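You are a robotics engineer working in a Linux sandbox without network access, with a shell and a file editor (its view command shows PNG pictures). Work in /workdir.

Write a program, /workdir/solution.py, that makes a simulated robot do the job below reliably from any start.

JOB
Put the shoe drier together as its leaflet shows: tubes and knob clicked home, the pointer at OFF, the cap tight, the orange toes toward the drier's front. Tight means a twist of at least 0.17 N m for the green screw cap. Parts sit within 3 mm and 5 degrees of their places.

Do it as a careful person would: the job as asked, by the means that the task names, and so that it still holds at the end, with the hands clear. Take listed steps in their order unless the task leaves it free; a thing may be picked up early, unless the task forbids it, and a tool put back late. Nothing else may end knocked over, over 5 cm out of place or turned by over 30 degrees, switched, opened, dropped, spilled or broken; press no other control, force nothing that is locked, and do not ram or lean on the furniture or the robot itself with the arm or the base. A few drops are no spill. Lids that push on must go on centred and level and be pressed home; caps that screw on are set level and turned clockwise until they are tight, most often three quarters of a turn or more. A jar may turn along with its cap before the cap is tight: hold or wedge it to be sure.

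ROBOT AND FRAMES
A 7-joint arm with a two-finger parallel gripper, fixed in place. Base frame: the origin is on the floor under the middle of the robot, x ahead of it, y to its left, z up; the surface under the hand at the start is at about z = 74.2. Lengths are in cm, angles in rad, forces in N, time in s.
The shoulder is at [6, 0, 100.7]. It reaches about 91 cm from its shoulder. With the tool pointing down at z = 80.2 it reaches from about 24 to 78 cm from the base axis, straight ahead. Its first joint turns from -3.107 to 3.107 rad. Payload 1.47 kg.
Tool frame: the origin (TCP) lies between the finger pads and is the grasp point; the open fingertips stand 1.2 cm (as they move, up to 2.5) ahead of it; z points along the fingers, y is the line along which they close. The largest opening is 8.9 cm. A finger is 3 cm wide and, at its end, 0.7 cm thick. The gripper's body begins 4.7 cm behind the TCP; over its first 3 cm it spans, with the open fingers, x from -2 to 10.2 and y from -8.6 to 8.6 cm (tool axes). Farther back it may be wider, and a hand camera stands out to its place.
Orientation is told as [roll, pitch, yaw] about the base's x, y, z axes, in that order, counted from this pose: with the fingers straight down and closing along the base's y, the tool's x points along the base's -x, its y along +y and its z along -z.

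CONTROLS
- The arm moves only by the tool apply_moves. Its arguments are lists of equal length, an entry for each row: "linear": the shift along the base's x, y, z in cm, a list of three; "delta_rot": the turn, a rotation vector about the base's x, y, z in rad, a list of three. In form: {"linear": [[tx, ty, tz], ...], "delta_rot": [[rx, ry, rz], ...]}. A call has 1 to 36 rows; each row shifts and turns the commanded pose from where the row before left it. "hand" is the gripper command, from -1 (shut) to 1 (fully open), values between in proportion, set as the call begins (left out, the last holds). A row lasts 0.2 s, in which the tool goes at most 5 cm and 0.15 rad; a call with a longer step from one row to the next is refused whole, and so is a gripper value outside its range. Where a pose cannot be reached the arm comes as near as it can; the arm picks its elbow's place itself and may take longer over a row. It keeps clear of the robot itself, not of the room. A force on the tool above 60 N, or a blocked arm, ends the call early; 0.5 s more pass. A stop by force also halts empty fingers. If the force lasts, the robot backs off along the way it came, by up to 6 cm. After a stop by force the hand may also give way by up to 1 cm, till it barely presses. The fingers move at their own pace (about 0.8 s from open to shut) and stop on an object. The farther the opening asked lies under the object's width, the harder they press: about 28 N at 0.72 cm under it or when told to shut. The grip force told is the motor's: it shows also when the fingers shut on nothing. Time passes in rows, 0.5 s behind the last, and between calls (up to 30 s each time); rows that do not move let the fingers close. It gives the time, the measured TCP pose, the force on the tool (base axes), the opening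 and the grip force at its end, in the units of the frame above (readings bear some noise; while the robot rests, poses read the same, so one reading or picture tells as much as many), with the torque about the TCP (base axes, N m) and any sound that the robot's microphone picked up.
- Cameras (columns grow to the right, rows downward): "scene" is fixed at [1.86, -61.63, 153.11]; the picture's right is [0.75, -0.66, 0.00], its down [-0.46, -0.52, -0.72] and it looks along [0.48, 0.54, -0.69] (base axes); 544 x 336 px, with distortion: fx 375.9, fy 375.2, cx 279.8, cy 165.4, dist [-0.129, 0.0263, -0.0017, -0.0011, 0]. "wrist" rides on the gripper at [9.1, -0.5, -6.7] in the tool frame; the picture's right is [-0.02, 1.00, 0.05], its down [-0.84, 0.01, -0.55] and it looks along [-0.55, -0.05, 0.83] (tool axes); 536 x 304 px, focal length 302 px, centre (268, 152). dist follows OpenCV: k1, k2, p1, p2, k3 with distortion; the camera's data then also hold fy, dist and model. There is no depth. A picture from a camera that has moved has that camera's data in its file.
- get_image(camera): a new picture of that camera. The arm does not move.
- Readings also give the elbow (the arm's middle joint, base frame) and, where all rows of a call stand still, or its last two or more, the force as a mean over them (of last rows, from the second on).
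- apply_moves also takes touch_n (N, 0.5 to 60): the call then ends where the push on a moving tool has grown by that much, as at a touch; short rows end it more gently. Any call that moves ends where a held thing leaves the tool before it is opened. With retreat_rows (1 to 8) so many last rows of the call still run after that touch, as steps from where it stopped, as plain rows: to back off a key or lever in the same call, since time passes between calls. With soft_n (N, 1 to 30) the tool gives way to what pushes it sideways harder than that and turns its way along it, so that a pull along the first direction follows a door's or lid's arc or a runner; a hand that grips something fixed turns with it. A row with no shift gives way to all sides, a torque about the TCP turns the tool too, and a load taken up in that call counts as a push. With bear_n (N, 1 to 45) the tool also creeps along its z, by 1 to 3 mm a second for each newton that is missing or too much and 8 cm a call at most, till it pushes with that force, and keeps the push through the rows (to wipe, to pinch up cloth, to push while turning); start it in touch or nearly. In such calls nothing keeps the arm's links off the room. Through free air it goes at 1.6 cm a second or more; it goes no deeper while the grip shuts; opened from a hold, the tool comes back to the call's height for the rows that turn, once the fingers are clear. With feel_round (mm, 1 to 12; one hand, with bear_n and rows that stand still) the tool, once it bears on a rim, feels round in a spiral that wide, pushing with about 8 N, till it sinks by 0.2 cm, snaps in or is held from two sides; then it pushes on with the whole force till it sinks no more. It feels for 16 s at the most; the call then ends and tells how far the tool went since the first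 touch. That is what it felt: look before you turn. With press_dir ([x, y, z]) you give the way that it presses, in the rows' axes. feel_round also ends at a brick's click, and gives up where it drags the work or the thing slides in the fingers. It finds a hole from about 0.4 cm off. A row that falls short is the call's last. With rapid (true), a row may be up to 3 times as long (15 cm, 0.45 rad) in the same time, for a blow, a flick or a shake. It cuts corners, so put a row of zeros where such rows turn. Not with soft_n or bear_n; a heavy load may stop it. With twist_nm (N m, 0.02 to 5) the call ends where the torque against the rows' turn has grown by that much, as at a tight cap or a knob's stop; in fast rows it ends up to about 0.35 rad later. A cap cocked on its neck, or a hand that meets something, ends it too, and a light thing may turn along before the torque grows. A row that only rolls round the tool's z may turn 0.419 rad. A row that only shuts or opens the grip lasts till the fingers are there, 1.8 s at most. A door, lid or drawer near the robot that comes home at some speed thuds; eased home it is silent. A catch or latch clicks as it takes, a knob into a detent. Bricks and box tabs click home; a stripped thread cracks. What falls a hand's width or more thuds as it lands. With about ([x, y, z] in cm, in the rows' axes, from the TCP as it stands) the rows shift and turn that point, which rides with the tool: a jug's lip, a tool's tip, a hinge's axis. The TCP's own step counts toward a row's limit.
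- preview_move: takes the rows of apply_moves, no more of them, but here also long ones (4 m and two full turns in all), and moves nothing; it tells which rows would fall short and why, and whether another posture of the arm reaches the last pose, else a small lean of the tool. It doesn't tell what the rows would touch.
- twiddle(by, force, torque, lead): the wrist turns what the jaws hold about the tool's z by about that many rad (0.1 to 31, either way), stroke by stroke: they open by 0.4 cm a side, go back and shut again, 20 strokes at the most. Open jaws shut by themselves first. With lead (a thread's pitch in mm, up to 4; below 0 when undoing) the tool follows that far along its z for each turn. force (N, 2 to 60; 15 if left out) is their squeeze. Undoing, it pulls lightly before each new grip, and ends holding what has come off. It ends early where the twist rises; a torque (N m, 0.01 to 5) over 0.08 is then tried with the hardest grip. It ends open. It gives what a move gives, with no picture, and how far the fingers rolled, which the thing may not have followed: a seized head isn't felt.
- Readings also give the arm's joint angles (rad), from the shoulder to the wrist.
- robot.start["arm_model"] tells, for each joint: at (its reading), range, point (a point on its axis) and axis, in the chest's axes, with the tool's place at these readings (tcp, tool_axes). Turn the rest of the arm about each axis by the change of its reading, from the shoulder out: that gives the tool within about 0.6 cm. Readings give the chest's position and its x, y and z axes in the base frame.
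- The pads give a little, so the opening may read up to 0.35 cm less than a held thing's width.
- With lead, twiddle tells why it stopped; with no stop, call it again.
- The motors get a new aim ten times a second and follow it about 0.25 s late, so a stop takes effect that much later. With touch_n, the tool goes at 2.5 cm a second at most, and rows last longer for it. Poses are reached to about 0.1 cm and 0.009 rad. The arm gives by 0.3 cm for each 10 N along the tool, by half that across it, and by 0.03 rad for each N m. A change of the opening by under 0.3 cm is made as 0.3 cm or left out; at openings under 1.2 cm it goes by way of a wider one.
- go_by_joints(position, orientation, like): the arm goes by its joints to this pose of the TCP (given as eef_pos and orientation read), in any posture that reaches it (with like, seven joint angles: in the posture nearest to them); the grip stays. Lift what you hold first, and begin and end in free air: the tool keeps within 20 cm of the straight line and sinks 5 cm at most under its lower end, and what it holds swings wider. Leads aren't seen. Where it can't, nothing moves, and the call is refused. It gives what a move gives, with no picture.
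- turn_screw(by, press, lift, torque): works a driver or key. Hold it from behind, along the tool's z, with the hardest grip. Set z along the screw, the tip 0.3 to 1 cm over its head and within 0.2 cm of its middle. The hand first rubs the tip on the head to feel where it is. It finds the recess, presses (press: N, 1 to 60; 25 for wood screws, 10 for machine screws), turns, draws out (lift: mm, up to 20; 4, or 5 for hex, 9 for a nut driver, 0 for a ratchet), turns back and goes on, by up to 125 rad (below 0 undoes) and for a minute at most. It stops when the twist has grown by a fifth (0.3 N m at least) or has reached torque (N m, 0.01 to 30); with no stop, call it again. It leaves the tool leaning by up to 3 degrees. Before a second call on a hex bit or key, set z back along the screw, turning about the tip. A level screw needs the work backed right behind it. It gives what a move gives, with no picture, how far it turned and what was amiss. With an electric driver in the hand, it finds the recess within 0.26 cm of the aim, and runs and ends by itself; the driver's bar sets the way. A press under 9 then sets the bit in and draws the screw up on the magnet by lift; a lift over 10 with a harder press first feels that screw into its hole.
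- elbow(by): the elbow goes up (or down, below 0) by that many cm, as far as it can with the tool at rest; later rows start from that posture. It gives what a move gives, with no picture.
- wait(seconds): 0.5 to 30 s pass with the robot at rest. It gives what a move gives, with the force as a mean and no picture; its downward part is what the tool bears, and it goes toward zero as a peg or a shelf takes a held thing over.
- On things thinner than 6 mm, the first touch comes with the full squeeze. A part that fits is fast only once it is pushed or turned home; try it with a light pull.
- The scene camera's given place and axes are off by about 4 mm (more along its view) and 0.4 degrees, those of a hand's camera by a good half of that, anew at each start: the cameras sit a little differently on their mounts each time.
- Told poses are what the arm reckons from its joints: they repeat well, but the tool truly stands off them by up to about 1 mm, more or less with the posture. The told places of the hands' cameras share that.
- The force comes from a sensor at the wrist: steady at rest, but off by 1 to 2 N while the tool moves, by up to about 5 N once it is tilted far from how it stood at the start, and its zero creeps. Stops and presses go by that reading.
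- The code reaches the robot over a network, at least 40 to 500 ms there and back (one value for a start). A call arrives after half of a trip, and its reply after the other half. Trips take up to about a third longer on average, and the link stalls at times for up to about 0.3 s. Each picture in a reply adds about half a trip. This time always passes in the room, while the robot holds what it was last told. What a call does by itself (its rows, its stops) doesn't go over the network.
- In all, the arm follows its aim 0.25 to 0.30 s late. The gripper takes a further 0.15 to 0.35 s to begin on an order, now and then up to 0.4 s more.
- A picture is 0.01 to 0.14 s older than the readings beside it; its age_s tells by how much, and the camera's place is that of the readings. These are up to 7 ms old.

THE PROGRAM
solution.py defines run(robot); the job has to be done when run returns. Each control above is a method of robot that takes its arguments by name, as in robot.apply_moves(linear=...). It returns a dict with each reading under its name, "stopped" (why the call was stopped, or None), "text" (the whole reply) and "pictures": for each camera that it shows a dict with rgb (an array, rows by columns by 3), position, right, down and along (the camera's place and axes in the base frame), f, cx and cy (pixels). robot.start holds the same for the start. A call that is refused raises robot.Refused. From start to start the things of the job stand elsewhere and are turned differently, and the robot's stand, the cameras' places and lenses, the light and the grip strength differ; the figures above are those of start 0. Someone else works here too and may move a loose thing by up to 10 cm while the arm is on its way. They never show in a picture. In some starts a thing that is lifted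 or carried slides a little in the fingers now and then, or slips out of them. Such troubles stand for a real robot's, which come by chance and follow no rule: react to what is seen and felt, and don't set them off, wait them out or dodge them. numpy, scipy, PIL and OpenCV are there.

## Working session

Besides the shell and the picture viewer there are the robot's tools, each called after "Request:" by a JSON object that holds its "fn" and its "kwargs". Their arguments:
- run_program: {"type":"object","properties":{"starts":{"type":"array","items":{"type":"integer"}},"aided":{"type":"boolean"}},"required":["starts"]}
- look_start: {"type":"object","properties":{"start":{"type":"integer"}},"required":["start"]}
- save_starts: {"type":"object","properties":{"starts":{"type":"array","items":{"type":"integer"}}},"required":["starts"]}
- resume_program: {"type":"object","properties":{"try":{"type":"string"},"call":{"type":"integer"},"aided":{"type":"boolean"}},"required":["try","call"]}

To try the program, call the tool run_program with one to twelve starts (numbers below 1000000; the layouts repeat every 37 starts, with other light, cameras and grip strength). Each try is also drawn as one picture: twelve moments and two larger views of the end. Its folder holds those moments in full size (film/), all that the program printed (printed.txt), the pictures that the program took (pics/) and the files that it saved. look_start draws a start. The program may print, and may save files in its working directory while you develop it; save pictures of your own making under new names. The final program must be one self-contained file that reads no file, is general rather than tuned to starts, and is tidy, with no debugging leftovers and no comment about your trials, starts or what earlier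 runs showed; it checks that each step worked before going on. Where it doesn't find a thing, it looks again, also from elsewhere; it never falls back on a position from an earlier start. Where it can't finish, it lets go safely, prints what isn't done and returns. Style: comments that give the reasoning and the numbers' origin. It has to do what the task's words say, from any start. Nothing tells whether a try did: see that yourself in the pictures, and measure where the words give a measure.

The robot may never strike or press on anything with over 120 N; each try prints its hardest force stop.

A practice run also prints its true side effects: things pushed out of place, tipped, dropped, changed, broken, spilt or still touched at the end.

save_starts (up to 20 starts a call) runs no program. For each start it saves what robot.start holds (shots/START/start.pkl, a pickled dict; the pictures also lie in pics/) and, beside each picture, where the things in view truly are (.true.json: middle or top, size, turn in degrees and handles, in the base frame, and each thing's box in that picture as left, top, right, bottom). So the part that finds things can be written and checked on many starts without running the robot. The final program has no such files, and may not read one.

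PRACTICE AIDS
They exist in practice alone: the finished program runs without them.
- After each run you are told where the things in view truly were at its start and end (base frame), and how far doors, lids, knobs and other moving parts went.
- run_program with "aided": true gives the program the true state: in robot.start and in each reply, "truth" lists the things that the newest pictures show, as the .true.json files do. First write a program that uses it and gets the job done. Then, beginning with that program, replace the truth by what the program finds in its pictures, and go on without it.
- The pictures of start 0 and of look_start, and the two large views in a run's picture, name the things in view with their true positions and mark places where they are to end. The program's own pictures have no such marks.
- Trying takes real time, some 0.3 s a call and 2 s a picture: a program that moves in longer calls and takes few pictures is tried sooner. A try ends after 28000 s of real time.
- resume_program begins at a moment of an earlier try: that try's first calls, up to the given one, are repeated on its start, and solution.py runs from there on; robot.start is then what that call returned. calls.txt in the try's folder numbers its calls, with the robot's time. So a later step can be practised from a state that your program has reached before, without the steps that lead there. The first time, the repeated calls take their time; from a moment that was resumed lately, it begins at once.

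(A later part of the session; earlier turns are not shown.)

View /workdir/v/a.png

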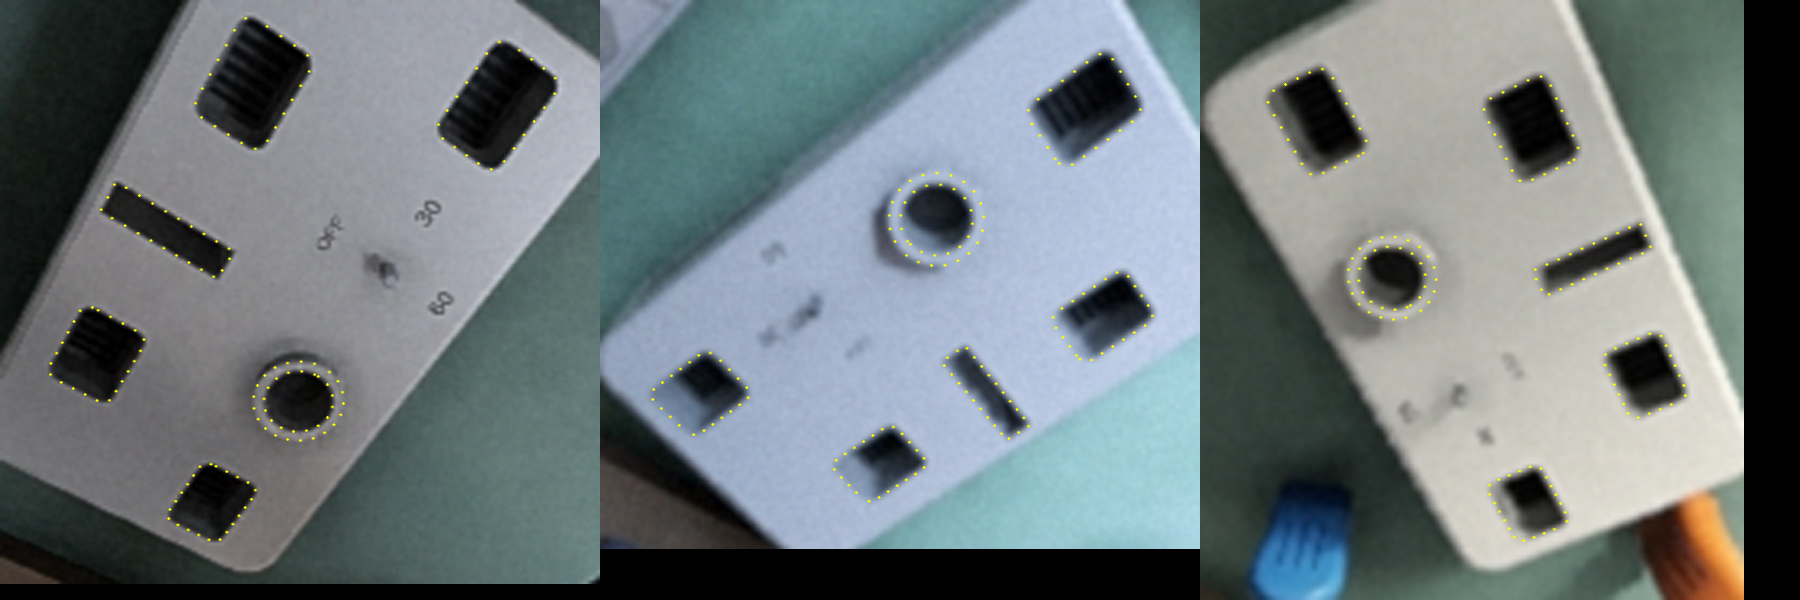

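```bash
cd /workdir && ls -la && cat build.sh && wc -l src/*.py && cat src/10_geometry.py src/20_shapes.py
```

```text
total 144
drwxr-xr-x  8 agent agent  4096 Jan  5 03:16 .
drwxr-xr-x 22 root  root   4096 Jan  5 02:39 ..
-rw-r--r--  1 agent agent   959 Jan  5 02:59 b1.py
-rw-r--r--  1 agent agent  1977 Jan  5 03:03 b2.py
-rw-r--r--  1 agent agent  3288 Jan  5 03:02 ba.py
-rw-r--r--  1 agent agent   807 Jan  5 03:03 base9.pkl
-rwxr-xr-x  1 agent agent   126 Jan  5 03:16 build.sh
-rw-r--r--  1 agent agent  1452 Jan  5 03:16 dv.py
-rw-r--r--  1 agent agent  1647 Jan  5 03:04 exp1.py
-rw-r--r--  1 agent agent   552 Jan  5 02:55 kin0.py
-rw-r--r--  1 agent agent  1828 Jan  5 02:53 lay.py
-rw-r--r--  1 agent agent  3785 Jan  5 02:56 lib0.py
-rw-r--r--  1 agent agent   652 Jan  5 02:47 mont.py
drwxr-xr-x  2 agent agent  4096 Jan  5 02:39 pics
-rw-r--r--  1 agent agent 26765 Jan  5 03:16 prog.py
drwxr-xr-x 18 agent agent  4096 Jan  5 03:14 runs
-rw-r--r--  1 agent agent   320 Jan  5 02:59 sh1.py
drwxr-xr-x 42 agent agent  4096 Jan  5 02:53 shots
-rw-r--r--  1 agent agent  3953 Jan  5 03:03 shp.py
-rw-r--r--  1 agent agent  4555 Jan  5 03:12 solution.py
drwxr-xr-x  2 agent agent  4096 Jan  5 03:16 src
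drwxr-xr-x  3 agent agent  4096 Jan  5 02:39 start0
-rw-r--r--  1 agent agent  4555 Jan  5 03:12 survey_collect.py
-rw-r--r--  1 agent agent   610 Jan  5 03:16 t1.py
-rw-r--r--  1 agent agent  1268 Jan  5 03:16 t2.py
-rw-r--r--  1 agent agent   672 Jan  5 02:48 tab.py
drwxr-xr-x  2 agent agent  4096 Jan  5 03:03 v
#!/bin/bash
cd /workdir; cat src/*.py > prog.py; cp prog.py solution.py
if [ "$1" = dev ]; then cat dev.py >> solution.py; fi
   92 src/10_geometry.py
  142 src/20_shapes.py
  102 src/30_armmodel.py
  232 src/40_views.py
  568 total
import itertools
import math
from collections import namedtuple

import cv2
import numpy as np
from scipy import ndimage
from scipy.spatial import ConvexHull, cKDTree
from scipy.spatial.transform import Rotation

cv2.setNumThreads(1)  # processor time passes in the room, so idle worker threads only cost


class Trouble(Exception):
    """A step did not work; the text says what was seen or felt."""


# ---------------------------------------------------------------------------------------------
# Geometry (cm, rad)
# ---------------------------------------------------------------------------------------------

UP = np.array([0.0, 0.0, 1.0])
TOOL_DOWN = np.diag([-1.0, 1.0, -1.0])  # the tool's axes at roll = pitch = yaw = 0


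def rot_z(angle):
    c, s = math.cos(angle), math.sin(angle)
    return np.array([[c, -s, 0.0], [s, c, 0.0], [0.0, 0.0, 1.0]])


def rot_y(angle):
    c, s = math.cos(angle), math.sin(angle)
    return np.array([[c, 0.0, s], [0.0, 1.0, 0.0], [-s, 0.0, c]])


def rot(vector):
    return cv2.Rodrigues(np.asarray(vector, float))[0]


def rot_vector(matrix):
    return Rotation.from_matrix(matrix).as_rotvec()


def norm(v):
    return np.linalg.norm(v, axis=-1)


def unit(v):
    return v / np.maximum(norm(v), 1e-9)[..., None]


def wrap(angle):
    return (angle + math.pi) % (2 * math.pi) - math.pi


class Pose:
    """A rigid frame: the columns of R are its axes, t is its origin."""

    def __init__(self, R, t):
        self.R, self.t = np.asarray(R, float), np.asarray(t, float)

    def __matmul__(self, other):
        return Pose(self.R @ other.R, self.R @ other.t + self.t)

    def __call__(self, points):
        return np.asarray(points) @ self.R.T + self.t

    def local(self, points):
        return (np.asarray(points) - self.t) @ self.R

    def inverse(self):
        return Pose(self.R.T, -self.t @ self.R)

    def shifted(self, by):
        return Pose(self.R, self.t + by)

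    def raised(self, by):
        return self.shifted(by * UP)

    def turned(self, vector, pivot):
        turn = rot(vector)
        return Pose(turn @ self.R, turn @ (self.t - pivot) + pivot)

    @property
    def yaw(self):
        return math.atan2(self.R[1, 0], self.R[0, 0])

    @property
    def tilt(self):
        return math.acos(min(1.0, max(-1.0, self.R[2, 2])))


# ---------------------------------------------------------------------------------------------
# The kit. All sizes were measured in hand-camera pictures and hold for scale 1; the whole kit
# is a few percent larger or smaller together, and that one factor is measured on the base.
# ---------------------------------------------------------------------------------------------

# The base's frame lies in the middle of its top face; -y is the front (the printed side).
BASE_HALF, BASE_CORNER, BASE_HEIGHT = (11.8, 6.8), 1.6, 6.0
FRONT_SOCKETS = [(-9.2, -3.0), (9.2, -3.0)]
BACK_SOCKETS = [(-5.6, 4.0), (5.6, 4.0)]
SOCKET_HALF, SOCKET_CORNER = (1.70, 1.30), 0.45
SLOT, SLOT_HALF = (0.0, 4.0), (0.59, 2.29)
NECK, NECK_BORE, NECK_RADIUS, NECK_HEIGHT = (-2.9, -3.2), 1.3, 1.7, 0.8
SHAFT, SHAFT_HEIGHT = (2.9, -3.2), 1.1
INSERT_TOP, POCKET_FLOOR = 2.0, 0.8  # the packing inserts, over the table
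SPIGOT = 1.6                         # length of a tube's narrow upper end, which takes a nozzle


def tube_sections(length):
    step = length - SPIGOT
    return [(0, 1.7, 1.3, 0, 0.5), (step, 1.7, 1.3, 0, 0.5), (step + 0.01, 1.38, 0.98, 0, 0.33),
            (length - 0.2, 1.38, 0.98, 0, 0.33), (length, 1.28, 0.88, 0, 0.23)]


def round_sections(*rings):
    return [(z, r, r, 0, r) for z, r in rings]


# Each part is a stack of rounded rectangles (height, half x, half y, shift in y, corner radius)
# over the middle of its foot. The orange toe points along -y, the knob's pointer along +y.
SECTIONS = {
    "cedar": round_sections((0, 1.29), (3.45, 1.29), (3.6, 1.17)),
    "filter": [(0, 0.55, 2.3, 0, 0.03), (4.4, 0.55, 2.3, 0, 0.03),
               (4.41, 0.52, 1.31, 0, 0.1), (6.07, 0.52, 1.31, 0, 0.1)],
    "knob": round_sections((0, 1.56), (1.77, 1.45)),
    "cap": round_sections((0, 2.14), (2.65, 2.14), (2.8, 2.0)),
    "short tube": tube_sections(9.0),
    "long tube": tube_sections(14.0),
    "blue nozzle": [(0, 1.85, 1.45, 0, 0.6), (1.9, 1.85, 1.46, 0, 0.6), (3.0, 1.96, 0.78, 0, 0.55),
                    (5.46, 2.11, 0.67, 0, 0.55), (7.0, 1.81, 0.58, 0, 0.5), (7.75, 1.1, 0.47, 0, 0.3)],
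    "orange nozzle": [(0, 1.85, 1.46, 0, 0.6), (1.93, 1.82, 1.48, 0, 0.55), (4.22, 2.01, 1.43, -0.34, 1.0),
                      (5.98, 2.24, 1.16, -1.25, 0.92), (7.4, 2.1, 0.91, -2.39, 0.72),
                      (8.27, 1.54, 0.54, -3.44, 0.53)],
}
COLOUR = {"cedar": "wood", "filter": "dark", "knob": "dark", "cap": "green", "short tube": "dark",
          "long tube": "dark", "blue nozzle": "blue", "orange nozzle": "orange"}
ROUND = ("cedar", "knob", "cap")


def rounded_rectangle(half_x, half_y, radius, per_corner=4):
    """Its outline, counter-clockwise."""
    radius = min(radius, half_x - 1e-3, half_y - 1e-3)
    arc = np.linspace(0, math.pi / 2, per_corner)
    return np.concatenate([
        np.c_[sx * (half_x - radius) + radius * np.cos(arc + i * math.pi / 2),
              sy * (half_y - radius) + radius * np.sin(arc + i * math.pi / 2)]
        for i, (sx, sy) in enumerate([(1, 1), (-1, 1), (-1, -1), (1, -1)])])


def along_segments(starts, ends, lengths, spacing):
    """Evenly spread points on a set of segments, with each one's direction."""
    total = np.cumsum(lengths)
    at = np.arange(spacing / 2, total[-1], spacing)
    k = np.searchsorted(total, at)
    part = 1 - (total[k] - at) / lengths[k]
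    return starts[k] + part[:, None] * (ends - starts)[k], unit(ends - starts)[k]


def rim(centre, z, half, radius, spacing=0.25):
    """Points and directions round a level rounded rectangle."""
    corners = rounded_rectangle(*half, radius, 8) + centre
    corners = np.c_[corners, np.full(len(corners), z)]
    following = np.roll(corners, -1, 0)
    return along_segments(corners, following, norm(following - corners), spacing)


class Solid:
    """A closed triangle mesh through a stack of sections."""

    def __init__(self, sections, scale=1.0, per_corner=4):
        self.sections = np.array(sections, float) * scale
        n = 4 * per_corner
        self.rings = np.array([np.c_[rounded_rectangle(hx, hy, r, per_corner) + [0, y], np.full(n, z)]
                               for z, hx, hy, y, r in self.sections])
        self.vertices = self.rings.reshape(-1, 3)
        self.height = self.sections[-1, 0]
        top = len(self.vertices) - n
        faces = []
        for low, i in itertools.product(range(0, top, n), range(n)):
            a, b = low + i, low + (i + 1) % n
            faces += [(a, b, b + n), (a, b + n, a + n)]
        for i in range(1, n - 1):
            faces += [(0, i + 1, i), (top, top + i, top + i + 1)]
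        owner = {(f[i], f[(i + 1) % 3]): k for k, f in enumerate(faces) for i in range(3)}
        self.faces = np.array(faces)
        self.edges = np.array([(a, b, k, owner[b, a]) for (a, b), k in owner.items()])
        self.skin = np.concatenate([rim((0, y), z, (hx, hy), r, 0.6)[0] for z, hx, hy, y, r in self.slices(0.6)])
        self.middle = self.skin.mean(0)

    def slices(self, spacing):
        levels = self.sections[:, 0]
        z = np.linspace(levels[0], levels[-1], 2 + int((levels[-1] - levels[0]) / spacing))
        return np.array([np.interp(z, levels, column) for column in self.sections.T]).T

    def paint(self, mask, pixels):
        """Fills the silhouette in, given the vertices' pixels: each storey of the stack is convex."""
        rings = np.round(np.clip(pixels, -4000, 4000) * 16).astype(np.int32).reshape(len(self.rings), -1, 2)
        for low, high in zip(rings, rings[1:]):
            cv2.fillConvexPoly(mask, cv2.convexHull(np.r_[low, high]), 1, cv2.LINE_8, 4)

    def outline(self, view, pose, count):
        """About `count` points of the silhouette in a view, and their directions (own frame)."""
        px = view.project(pose(self.vertices))
        a, b = (px[self.faces[:, i]] - px[self.faces[:, 0]] for i in (1, 2))
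        facing = a[:, 0] * b[:, 1] < a[:, 1] * b[:, 0]
        first, second = self.edges[facing[self.edges[:, 2]] & ~facing[self.edges[:, 3]], :2].T
        lengths = norm(px[second] - px[first]) + 1e-9
        points, directions = along_segments(self.vertices[first], self.vertices[second], lengths,
                                            lengths.sum() / count)
        # Folds that lie inside the silhouette are dropped: just outside them is still the part.
        low, zoom = px.min(0), 190 / np.ptp(px, axis=0).max()
        mask = np.zeros((200, 200), np.uint8)
        self.paint(mask, (px - low) * zoom + 5)
        at, outward = view.project_edges(pose, points, directions)
        column, row = np.round((at - low) * zoom + 5 + 2 * outward).astype(int).clip(0, 199).T
        outer = mask[row, column] == 0
        return points[outer], directions[outer]


def base_rims():
    """The base's sharp edges: points, directions, and +1 where it is brighter outside the rim."""
    rims = [(rim(c, 0, SOCKET_HALF, SOCKET_CORNER), 1) for c in FRONT_SOCKETS + BACK_SOCKETS]
    rims += [(rim(SLOT, 0, SLOT_HALF, 0.02), 1), (rim(NECK, NECK_HEIGHT, (NECK_BORE,) * 2, NECK_BORE), 1),
             (rim(NECK, NECK_HEIGHT, (NECK_RADIUS,) * 2, NECK_RADIUS), -1)]
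    return (np.concatenate([r[0] for r, _ in rims]), np.concatenate([r[1] for r, _ in rims]),
            np.concatenate([np.full(len(r[0]), sign) for r, sign in rims]))


BASE_RIMS = base_rims()
BASE_SECTIONS = [(-BASE_HEIGHT, *BASE_HALF, 0, BASE_CORNER), (-0.3, *BASE_HALF, 0, BASE_CORNER),
                 (0, BASE_HALF[0] - 0.2, BASE_HALF[1] - 0.2, 0, BASE_CORNER - 0.2)]
```

```bash
cd /workdir && cat src/30_armmodel.py src/40_views.py
```

```text
# ---------------------------------------------------------------------------------------------
# The arm and the hand, for planning. Link lengths are those of robot.start["arm_model"] with
# all joints turned back to zero.
# ---------------------------------------------------------------------------------------------

SHOULDER = np.array([6.0, 0.0, 100.7])
UPPER_ARM, FOREARM = np.array([5.25, 0.0, 29.3]), np.array([-7.75, 0.0, 34.25])
WRIST_TO_TCP = np.array([-7.6, 0.0, 24.68])
FLANGE = np.diag([-1.0, -1.0, 1.0])
LONGEST_REACH = 64.2  # shoulder to wrist; fully stretched it is 64.9
JOINT_LOW = np.array([-2.95, -1.9, -2.95, 0.1, -2.95, -1.5, -2.95])  # 0.1 rad inside the ranges
JOINT_HIGH = np.array([2.95, 1.9, 2.95, 2.95, 2.95, 2.6, 2.95])
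FULL_OPENING = 8.9


def azimuth(point):
    return math.atan2(point[1] - SHOULDER[1], point[0] - SHOULDER[0])


def radius(point):
    return math.hypot(point[0] - SHOULDER[0], point[1] - SHOULDER[1])


def polar(distance, angle, z):
    return np.array([SHOULDER[0] + distance * math.cos(angle), distance * math.sin(angle), z])


def forward(joints):
    upper = rot_z(joints[0]) @ rot_y(joints[1]) @ rot_z(joints[2])
    fore = upper @ rot_y(joints[3])
    wrist = fore @ rot_z(joints[4]) @ rot_y(joints[5])
    return Pose(wrist @ rot_z(joints[6]) @ FLANGE,
                SHOULDER + upper @ UPPER_ARM + fore @ FOREARM + wrist @ WRIST_TO_TCP)


def posture(tool, swing=0.0):
    """Joint angles for a tool pose with the elbow `swing` rad off its highest place, or None."""
    l1, l2 = math.hypot(*UPPER_ARM), math.hypot(*FOREARM)
    straight = math.atan2(UPPER_ARM[0], UPPER_ARM[2]) - math.atan2(FOREARM[0], FOREARM[2])
    z = tool.R[:, 2]
    on_axis = tool.t - WRIST_TO_TCP[2] * z - SHOULDER
    fore_axis = np.array([on_axis[0], on_axis[1], 0.0])
    # The wrist lies beside the tool's axis, on the side that the forearm comes from: iterate.
    for _ in range(6):
        side = fore_axis - (fore_axis @ z) * z
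        wrist = on_axis + WRIST_TO_TCP[0] * side / max(math.hypot(*side), 1e-9)
        reach = math.hypot(*wrist)
        j4 = straight + math.acos(min(1.0, max(-1.0, (reach ** 2 - l1 ** 2 - l2 ** 2) / (2 * l1 * l2))))
        folded = UPPER_ARM + rot_y(j4) @ FOREARM
        j1 = math.atan2(wrist[1], wrist[0])
        j2, j3 = math.acos(wrist[2] / reach) - math.atan2(folded[0], folded[2]), 0.0
        upper = rot_z(j1) @ rot_y(j2)
        if swing:
            upper = rot(wrist / reach * swing) @ upper
        fore = upper @ rot_y(j4)
        fore_axis = fore[:, 2]
    if reach > LONGEST_REACH:
        return None
    if swing:
        s = -1.0 if upper[2, 0] > 0 else 1.0
        j1, j2 = math.atan2(s * upper[1, 2], s * upper[0, 2]), s * math.acos(upper[2, 2])
        j3 = math.atan2(s * upper[2, 1], -s * upper[2, 0])
    rest = fore.T @ tool.R @ FLANGE
    joints = np.array([j1, j2, j3, j4, math.atan2(rest[1, 2], rest[0, 2]), math.acos(min(1.0, rest[2, 2])),
                       math.atan2(rest[2, 1], -rest[2, 0])])
    # A nearly straight wrist is singular: small moves would spin joints 5 and 7.
    if joints[5] < 0.3 or (joints < JOINT_LOW).any() or (joints > JOINT_HIGH).any():
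        return None
    return joints


def tip_ahead(opening):
    """The fingertips swing on 5.5 cm links: 1.2 cm ahead of the TCP when open, up to 2.5 cm."""
    return math.sqrt(5.5 ** 2 - (3.55 - (FULL_OPENING - opening) / 2) ** 2) - 3.0


def finger_boxes(opening):
    """Low and high corners (tool frame) of boxes round each finger, which thickens toward its links."""
    tip, y = tip_ahead(opening), opening / 2
    one = np.array([[(-1.5, y, tip - 1.5), (1.5, y + 0.85, tip)],
                    [(-1.6, y, tip - 3.8), (1.6, y + 1.4, tip - 1.5)],
                    [(-1.6, y + 0.2, tip - 5.0), (1.6, y + 2.6, tip - 3.8)],
                    [(-1.6, y + 0.3, -7.7), (1.6, y + 4.15, tip - 5.0)]])
    return np.r_[one, np.sort(one * [1, -1, 1], axis=1)]


# Palm, gripper housing with its plug, wrist, hand camera and the camera's rod (tool frame).
BODY_BOXES = np.array([[(-2.1, -5.0, -7.7), (2.1, 5.0, -4.7)], [(-4.0, -6.5, -15.0), (4.0, 6.5, -7.7)],
                       [(-6.0, -2.0, -15.0), (-4.0, 2.0, -10.0)], [(-5.0, -5.0, -29.0), (5.0, 5.0, -15.0)],
                       [(7.5, -2.0, -10.0), (12.0, 2.0, -5.6)], [(4.0, -1.0, -15.0), (9.0, 1.0, -9.0)]])


def box_distance(points, boxes):
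    """Distance from each point to the nearest box, negative inside."""
    beyond = np.abs(points[:, None] - boxes.mean(1)) - (boxes[:, 1] - boxes[:, 0]) / 2
    return (norm(np.maximum(beyond, 0)) + np.minimum(beyond.max(2), 0)).min(1)


def tool_pose(reading):
    return Pose(Rotation.from_euler("xyz", reading["orientation"]).as_matrix() @ TOOL_DOWN, reading["eef_pos"])


# ---------------------------------------------------------------------------------------------
# Pictures, and fitting known shapes to their edges
# ---------------------------------------------------------------------------------------------

class Lens:
    """What is learnt about a camera at this start: the error of its told place, and its colour cast."""

    def __init__(self):
        self.error = np.zeros(6)  # shift and turn, in the camera's own axes
        self.gain = np.ones(3, np.float32)


def sample(image, pixels, mode=cv2.INTER_LINEAR):
    """The image's values at a two-dimensional array of pixel positions."""
    return cv2.remap(image, pixels.astype(np.float32), None, mode)


class View:
    """One picture, with the tool's pose and opening if it is the hand camera's."""

    def __init__(self, picture, lens, tool=None, opening=None):
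        self.raw, self.lens, self.tool = picture["rgb"], lens, tool
        self.rgb = self.raw.astype(np.float32)
        self.grey = self.rgb.mean(2)
        self.told = Pose(np.array([picture["right"], picture["down"], picture["along"]]).T, picture["position"])
        self.f = picture["f"]
        self.centre = np.array([picture["cx"], picture["cy"]]) - 0.5  # pixel centres are whole numbers
        self.distortion = picture.get("dist")
        self.colours = {}
        self.correct()
        self.clear = np.zeros(self.grey.shape, np.uint8)  # 1 where neither border nor finger is in the way
        self.clear[3:-3, 3:-3] = 1
        if tool is not None:
            for box in finger_boxes(opening)[[0, 1, 2, 4, 5, 6]]:
                corners = np.array(list(itertools.product(*(box + [[-0.15], [0.15]]).T)))
                cv2.fillConvexPoly(self.clear, cv2.convexHull(self.project(tool(corners)).astype(np.int32)), 0)

    def correct(self):
        """Takes over what is now known about the lens."""
        self.camera = self.told @ Pose(rot(self.lens.error[3:]), self.lens.error[:3])
        self.colours = {}

    def project(self, points):
        local = self.camera.local(points)
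        flat = local[..., :2] / np.maximum(local[..., 2:], 0.5)
        if self.distortion is not None:
            r2 = np.minimum((flat ** 2).sum(-1, keepdims=True), 1.5)
            flat = flat * (1 + self.distortion[0] * r2 + self.distortion[1] * r2 ** 2)
        return flat * self.f + self.centre

    def project_edges(self, pose, points, directions):
        """Pixels of edge points, and the unit normals that point out of the outline."""
        at = self.project(pose(points))
        tangent = unit(self.project(pose(points + 0.01 * directions)) - at)
        return at, np.c_[-tangent[:, 1], tangent[:, 0]]

    def on_level(self, pixels, z):
        """Where the pixels' rays meet the height z."""
        rays = np.c_[(pixels - self.centre) / self.f, np.ones(len(pixels))] @ self.camera.R.T
        return self.camera.t + rays * ((z - self.camera.t[2]) / np.minimum(rays[:, 2], -1e-3))[:, None]

    def shows(self, pixels, mask=None):
        mask = self.clear if mask is None else mask
        column = np.clip(np.round(pixels[..., 0]), 0, mask.shape[1] - 1).astype(int)
        row = np.clip(np.round(pixels[..., 1]), 0, mask.shape[0] - 1).astype(int)
        return mask[row, column] > 0

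    def without(self, solids):
        """The clear pixels that none of these (solid, pose) covers or borders on."""
        covered = np.zeros_like(self.clear)
        for solid, pose in solids:
            if self.camera.local(pose(solid.middle))[2] > 1:
                solid.paint(covered, self.project(pose(solid.vertices)))
        return self.clear & (1 - cv2.dilate(covered, np.ones((7, 7), np.uint8)))

    def colour(self, name):
        if not self.colours:
            self.colours = colour_maps(self.rgb * self.lens.gain)
        return self.colours[name]


def find_edges(image, at, normals, reach, sign, least):
    """Searches along each normal for a step of at least `least` per pixel. `sign` tells whether a
    one-channel image rises or falls there. Gives the offsets (sub-pixel) and where one was found."""
    steps = np.arange(-reach - 1, reach + 1.01, 0.25)
    profile = sample(image, at[:, None] + steps[:, None] * normals[:, None], cv2.INTER_CUBIC)
    slope = profile[:, 4:] - profile[:, :-4]
    slope = norm(slope) if slope.ndim == 3 else slope * np.reshape(sign, (-1, 1))
    before, here, after, steps = slope[:, :-2], slope[:, 1:-1], slope[:, 2:], steps[3:-3]
    peak = (here >= before) & (here > after) & (here > least)
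    best = np.arange(len(at)), np.argmax(peak * np.sqrt(np.abs(here)) * np.exp(-0.5 * (steps / reach) ** 2), 1)
    bend = np.minimum(before[best] - 2 * here[best] + after[best], -1e-6)
    return steps[best[1]] + 0.125 * np.clip((before[best] - after[best]) / bend, -1, 1), peak[best]


# One view's evidence: points of the model (its own frame), the pixels at which their edges were
# found, the edges' normals, and how many points were looked for.
Matches = namedtuple("Matches", "view points pixels normals sought")
Fit = namedtuple("Fit", "pose growth support count spread")
EDGE_NOISE = 1.0  # px; more than one edge point's own noise, since neighbours err together
POSTURE_NOISE = np.array([0.03] * 3 + [0.0007] * 3)  # how the told pose's error differs between views


def match_edges(view, pose, points, directions, mask, image, reach, sign, least):
    at, normals = view.project_edges(pose, points, directions)
    seen = view.shows(at, mask)
    if not seen.any():
        return None
    points, at, normals = points[seen], at[seen], normals[seen]
    offset, found = find_edges(image, at, normals, reach, sign[seen] if np.ndim(sign) else sign, least)
    return Matches(view, points[found], (at + offset[:, None] * normals)[found], normals[found], len(at))


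def fit_pose(start, views, match, reaches, freedom, frame=None, calibrate=False):
    """Moves a model until its edges lie on the pictures' edges (robust Gauss-Newton).

    match(view, pose, growth, reach) gives a view's Matches. `freedom` holds the expected errors of
    `start`: three shifts and three turns in the axes of `frame` (level, at the model's origin, if left
    out). With `calibrate`, the model's size and the error of the camera's mount are fitted as well.
    """
    frame = frame or Pose(np.eye(3), start.t)
    lens = views[0].lens
    size = 13 if calibrate else 6
    prior = np.diag(1 / np.maximum(np.r_[freedom, 0.1, [0.2] * 3, [0.004] * 3][:size], 1e-5) ** 2)
    wobble = np.diag(1 / (POSTURE_NOISE * (1 if len(views) > 1 else 1e-3)) ** 2)
    x = np.r_[np.zeros(7), lens.error]

    def placed():
        return start.turned(frame.R @ x[3:6], frame.t).shifted(frame.R @ x[:3])

    for reach in reaches:
        grown = 1 + x[6]
        evidence = [m for m in (match(view, placed(), grown, reach) for view in views) if m]
        for _ in range(3):
            pose, hessian, gradient, close = placed(), prior.copy(), prior @ x[:size], 0
            for view, points, pixels, normals, _ in evidence:
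                world = pose(points * (1 + x[6]) / grown)
                local = view.camera.local(world)
                miss = ((view.project(world) - pixels) * normals).sum(1)
                # How the miss changes as the point moves, in the camera's axes and in the room's.
                pull = view.f / local[:, 2:] * np.c_[normals, -(normals * local[:, :2]).sum(1) / local[:, 2]]
                push = pull @ view.camera.R.T
                by_camera = -np.c_[pull, np.cross(local, pull)]
                by_model = np.c_[push @ frame.R, np.cross(world - frame(x[:3]), push) @ frame.R,
                                 (push * (world - pose.t)).sum(1), by_camera][:, :size]
                weight = 1 / (1 + (miss / (0.3 * reach)) ** 2)[:, None] / EDGE_NOISE ** 2
                # Each view's own small pose error is solved for and taken out (Schur complement).
                mixed = by_model.T @ (weight * by_camera)
                relief = mixed @ np.linalg.inv(by_camera.T @ (weight * by_camera) + wobble)
                hessian += by_model.T @ (weight * by_model) - relief @ mixed.T
                gradient += (weight * by_model).T @ miss - relief @ ((weight * by_camera).T @ miss)
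                close += (np.abs(miss) < 1.2).sum()
            x[:size] -= np.linalg.solve(hessian, gradient)
            if calibrate:
                lens.error = x[7:].copy()
                for view in views:
                    view.correct()
    sought = sum(m.sought for m in evidence)
    return Fit(placed(), 1 + x[6], close / max(sought, 1), close, np.sqrt(np.diag(np.linalg.inv(hessian)))[:6])


class Grid:
    """A level raster over part of the room; rows run along y, columns along x."""

    def __init__(self, low, high, cell):
        self.low, self.cell = np.asarray(low, float)[:2], cell
        self.x, self.y = np.meshgrid(np.arange(low[0], high[0], cell), np.arange(low[1], high[1], cell))

    def pixels(self, view, z):
        return view.project(np.dstack([self.x, self.y, np.full_like(self.x, z)]))

    def point(self, row, column, z):
        return np.r_[self.low + self.cell * np.array([column, row]), z]


def spot_base(view, grid, z, scales, yaws):
    """Best match (score, pose, scale) of the base's top, white with dark holes, in one view."""
    pixels = grid.pixels(view, z)
    whiteness = cv2.GaussianBlur(view.rgb.min(2), (0, 0), 0.8)
    plan = np.where(view.shows(pixels), sample(whiteness, pixels), whiteness.mean()).astype(np.float32)
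    # A faint pattern keeps the normalised match from blowing up where the picture is blank.
    plan += 12 * (np.indices(plan.shape).sum(0) % 2).astype(np.float32)
    half = int(16.5 / grid.cell)
    best = (-1.0, None, None)
    for scale, yaw in itertools.product(scales, yaws):
        def patch(*outlines):
            image = np.zeros((2 * half + 1,) * 2, np.float32)
            for outline in outlines:
                corners = outline * scale @ rot_z(yaw)[:2, :2].T / grid.cell + half
                cv2.fillConvexPoly(image, np.round(corners * 16).astype(np.int32), 1, cv2.LINE_8, 4)
            return image

        def mean(weights, image=plan):
            return cv2.filter2D(image, -1, weights / weights.sum(), borderType=cv2.BORDER_REPLICATE)

        holes = [patch(rounded_rectangle(1.3, 0.9, 0.3) + c) for c in FRONT_SOCKETS + BACK_SOCKETS]
        marks = patch(*[rounded_rectangle(2.2, 1.8, 0.3) + c for c in FRONT_SOCKETS + BACK_SOCKETS],
                      rounded_rectangle(1.1, 2.8, 0.1) + SLOT, rounded_rectangle(2.4, 2.4, 2.4) + NECK,
                      rounded_rectangle(1.8, 1.8, 1.8) + SHAFT)
        face = patch(rounded_rectangle(11.2, 6.2, 1.5)) * (1 - marks)
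        around = patch(rounded_rectangle(13.6, 8.6, 3)) - patch(rounded_rectangle(12.4, 7.4, 2))
        white = mean(face)
        uneven = np.sqrt(np.maximum(mean(face, plan ** 2) - white ** 2, 0))
        score = (white - 0.65 * mean(sum(holes)) - 0.35 * mean(around) - uneven) / (white + 20)
        row, column = np.unravel_index(score.argmax(), score.shape)
        if score[row, column] > best[0]:
            best = (score[row, column], Pose(rot_z(yaw), grid.point(row, column, z)), scale)
    return best


def base_matcher(scale, covers=()):
    """Matches the rims on the base's top, leaving out what `covers` (solid, pose) hide."""
    masks = {}
    body = Solid(BASE_SECTIONS, scale)

    def match(view, pose, growth, reach):
        if view not in masks:
            masks[view] = view.without(covers)
        points, directions, signs = BASE_RIMS
        points = points * scale
        if reach > 2:
            # From afar a hole's floor can be taken for its rim. The top's outline cannot be
            # mistaken, but it is rounded, so it only serves to get near.
            border, along = body.outline(view, pose, 400)
            top = border[:, 2] > -0.4
            points, directions = np.r_[points, border[top]], np.r_[directions, along[top]]
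            signs = np.r_[signs, np.full(top.sum(), -1)]
        return match_edges(view, pose, points * growth, directions, masks[view], view.grey, reach, signs, 5)

    return match
```

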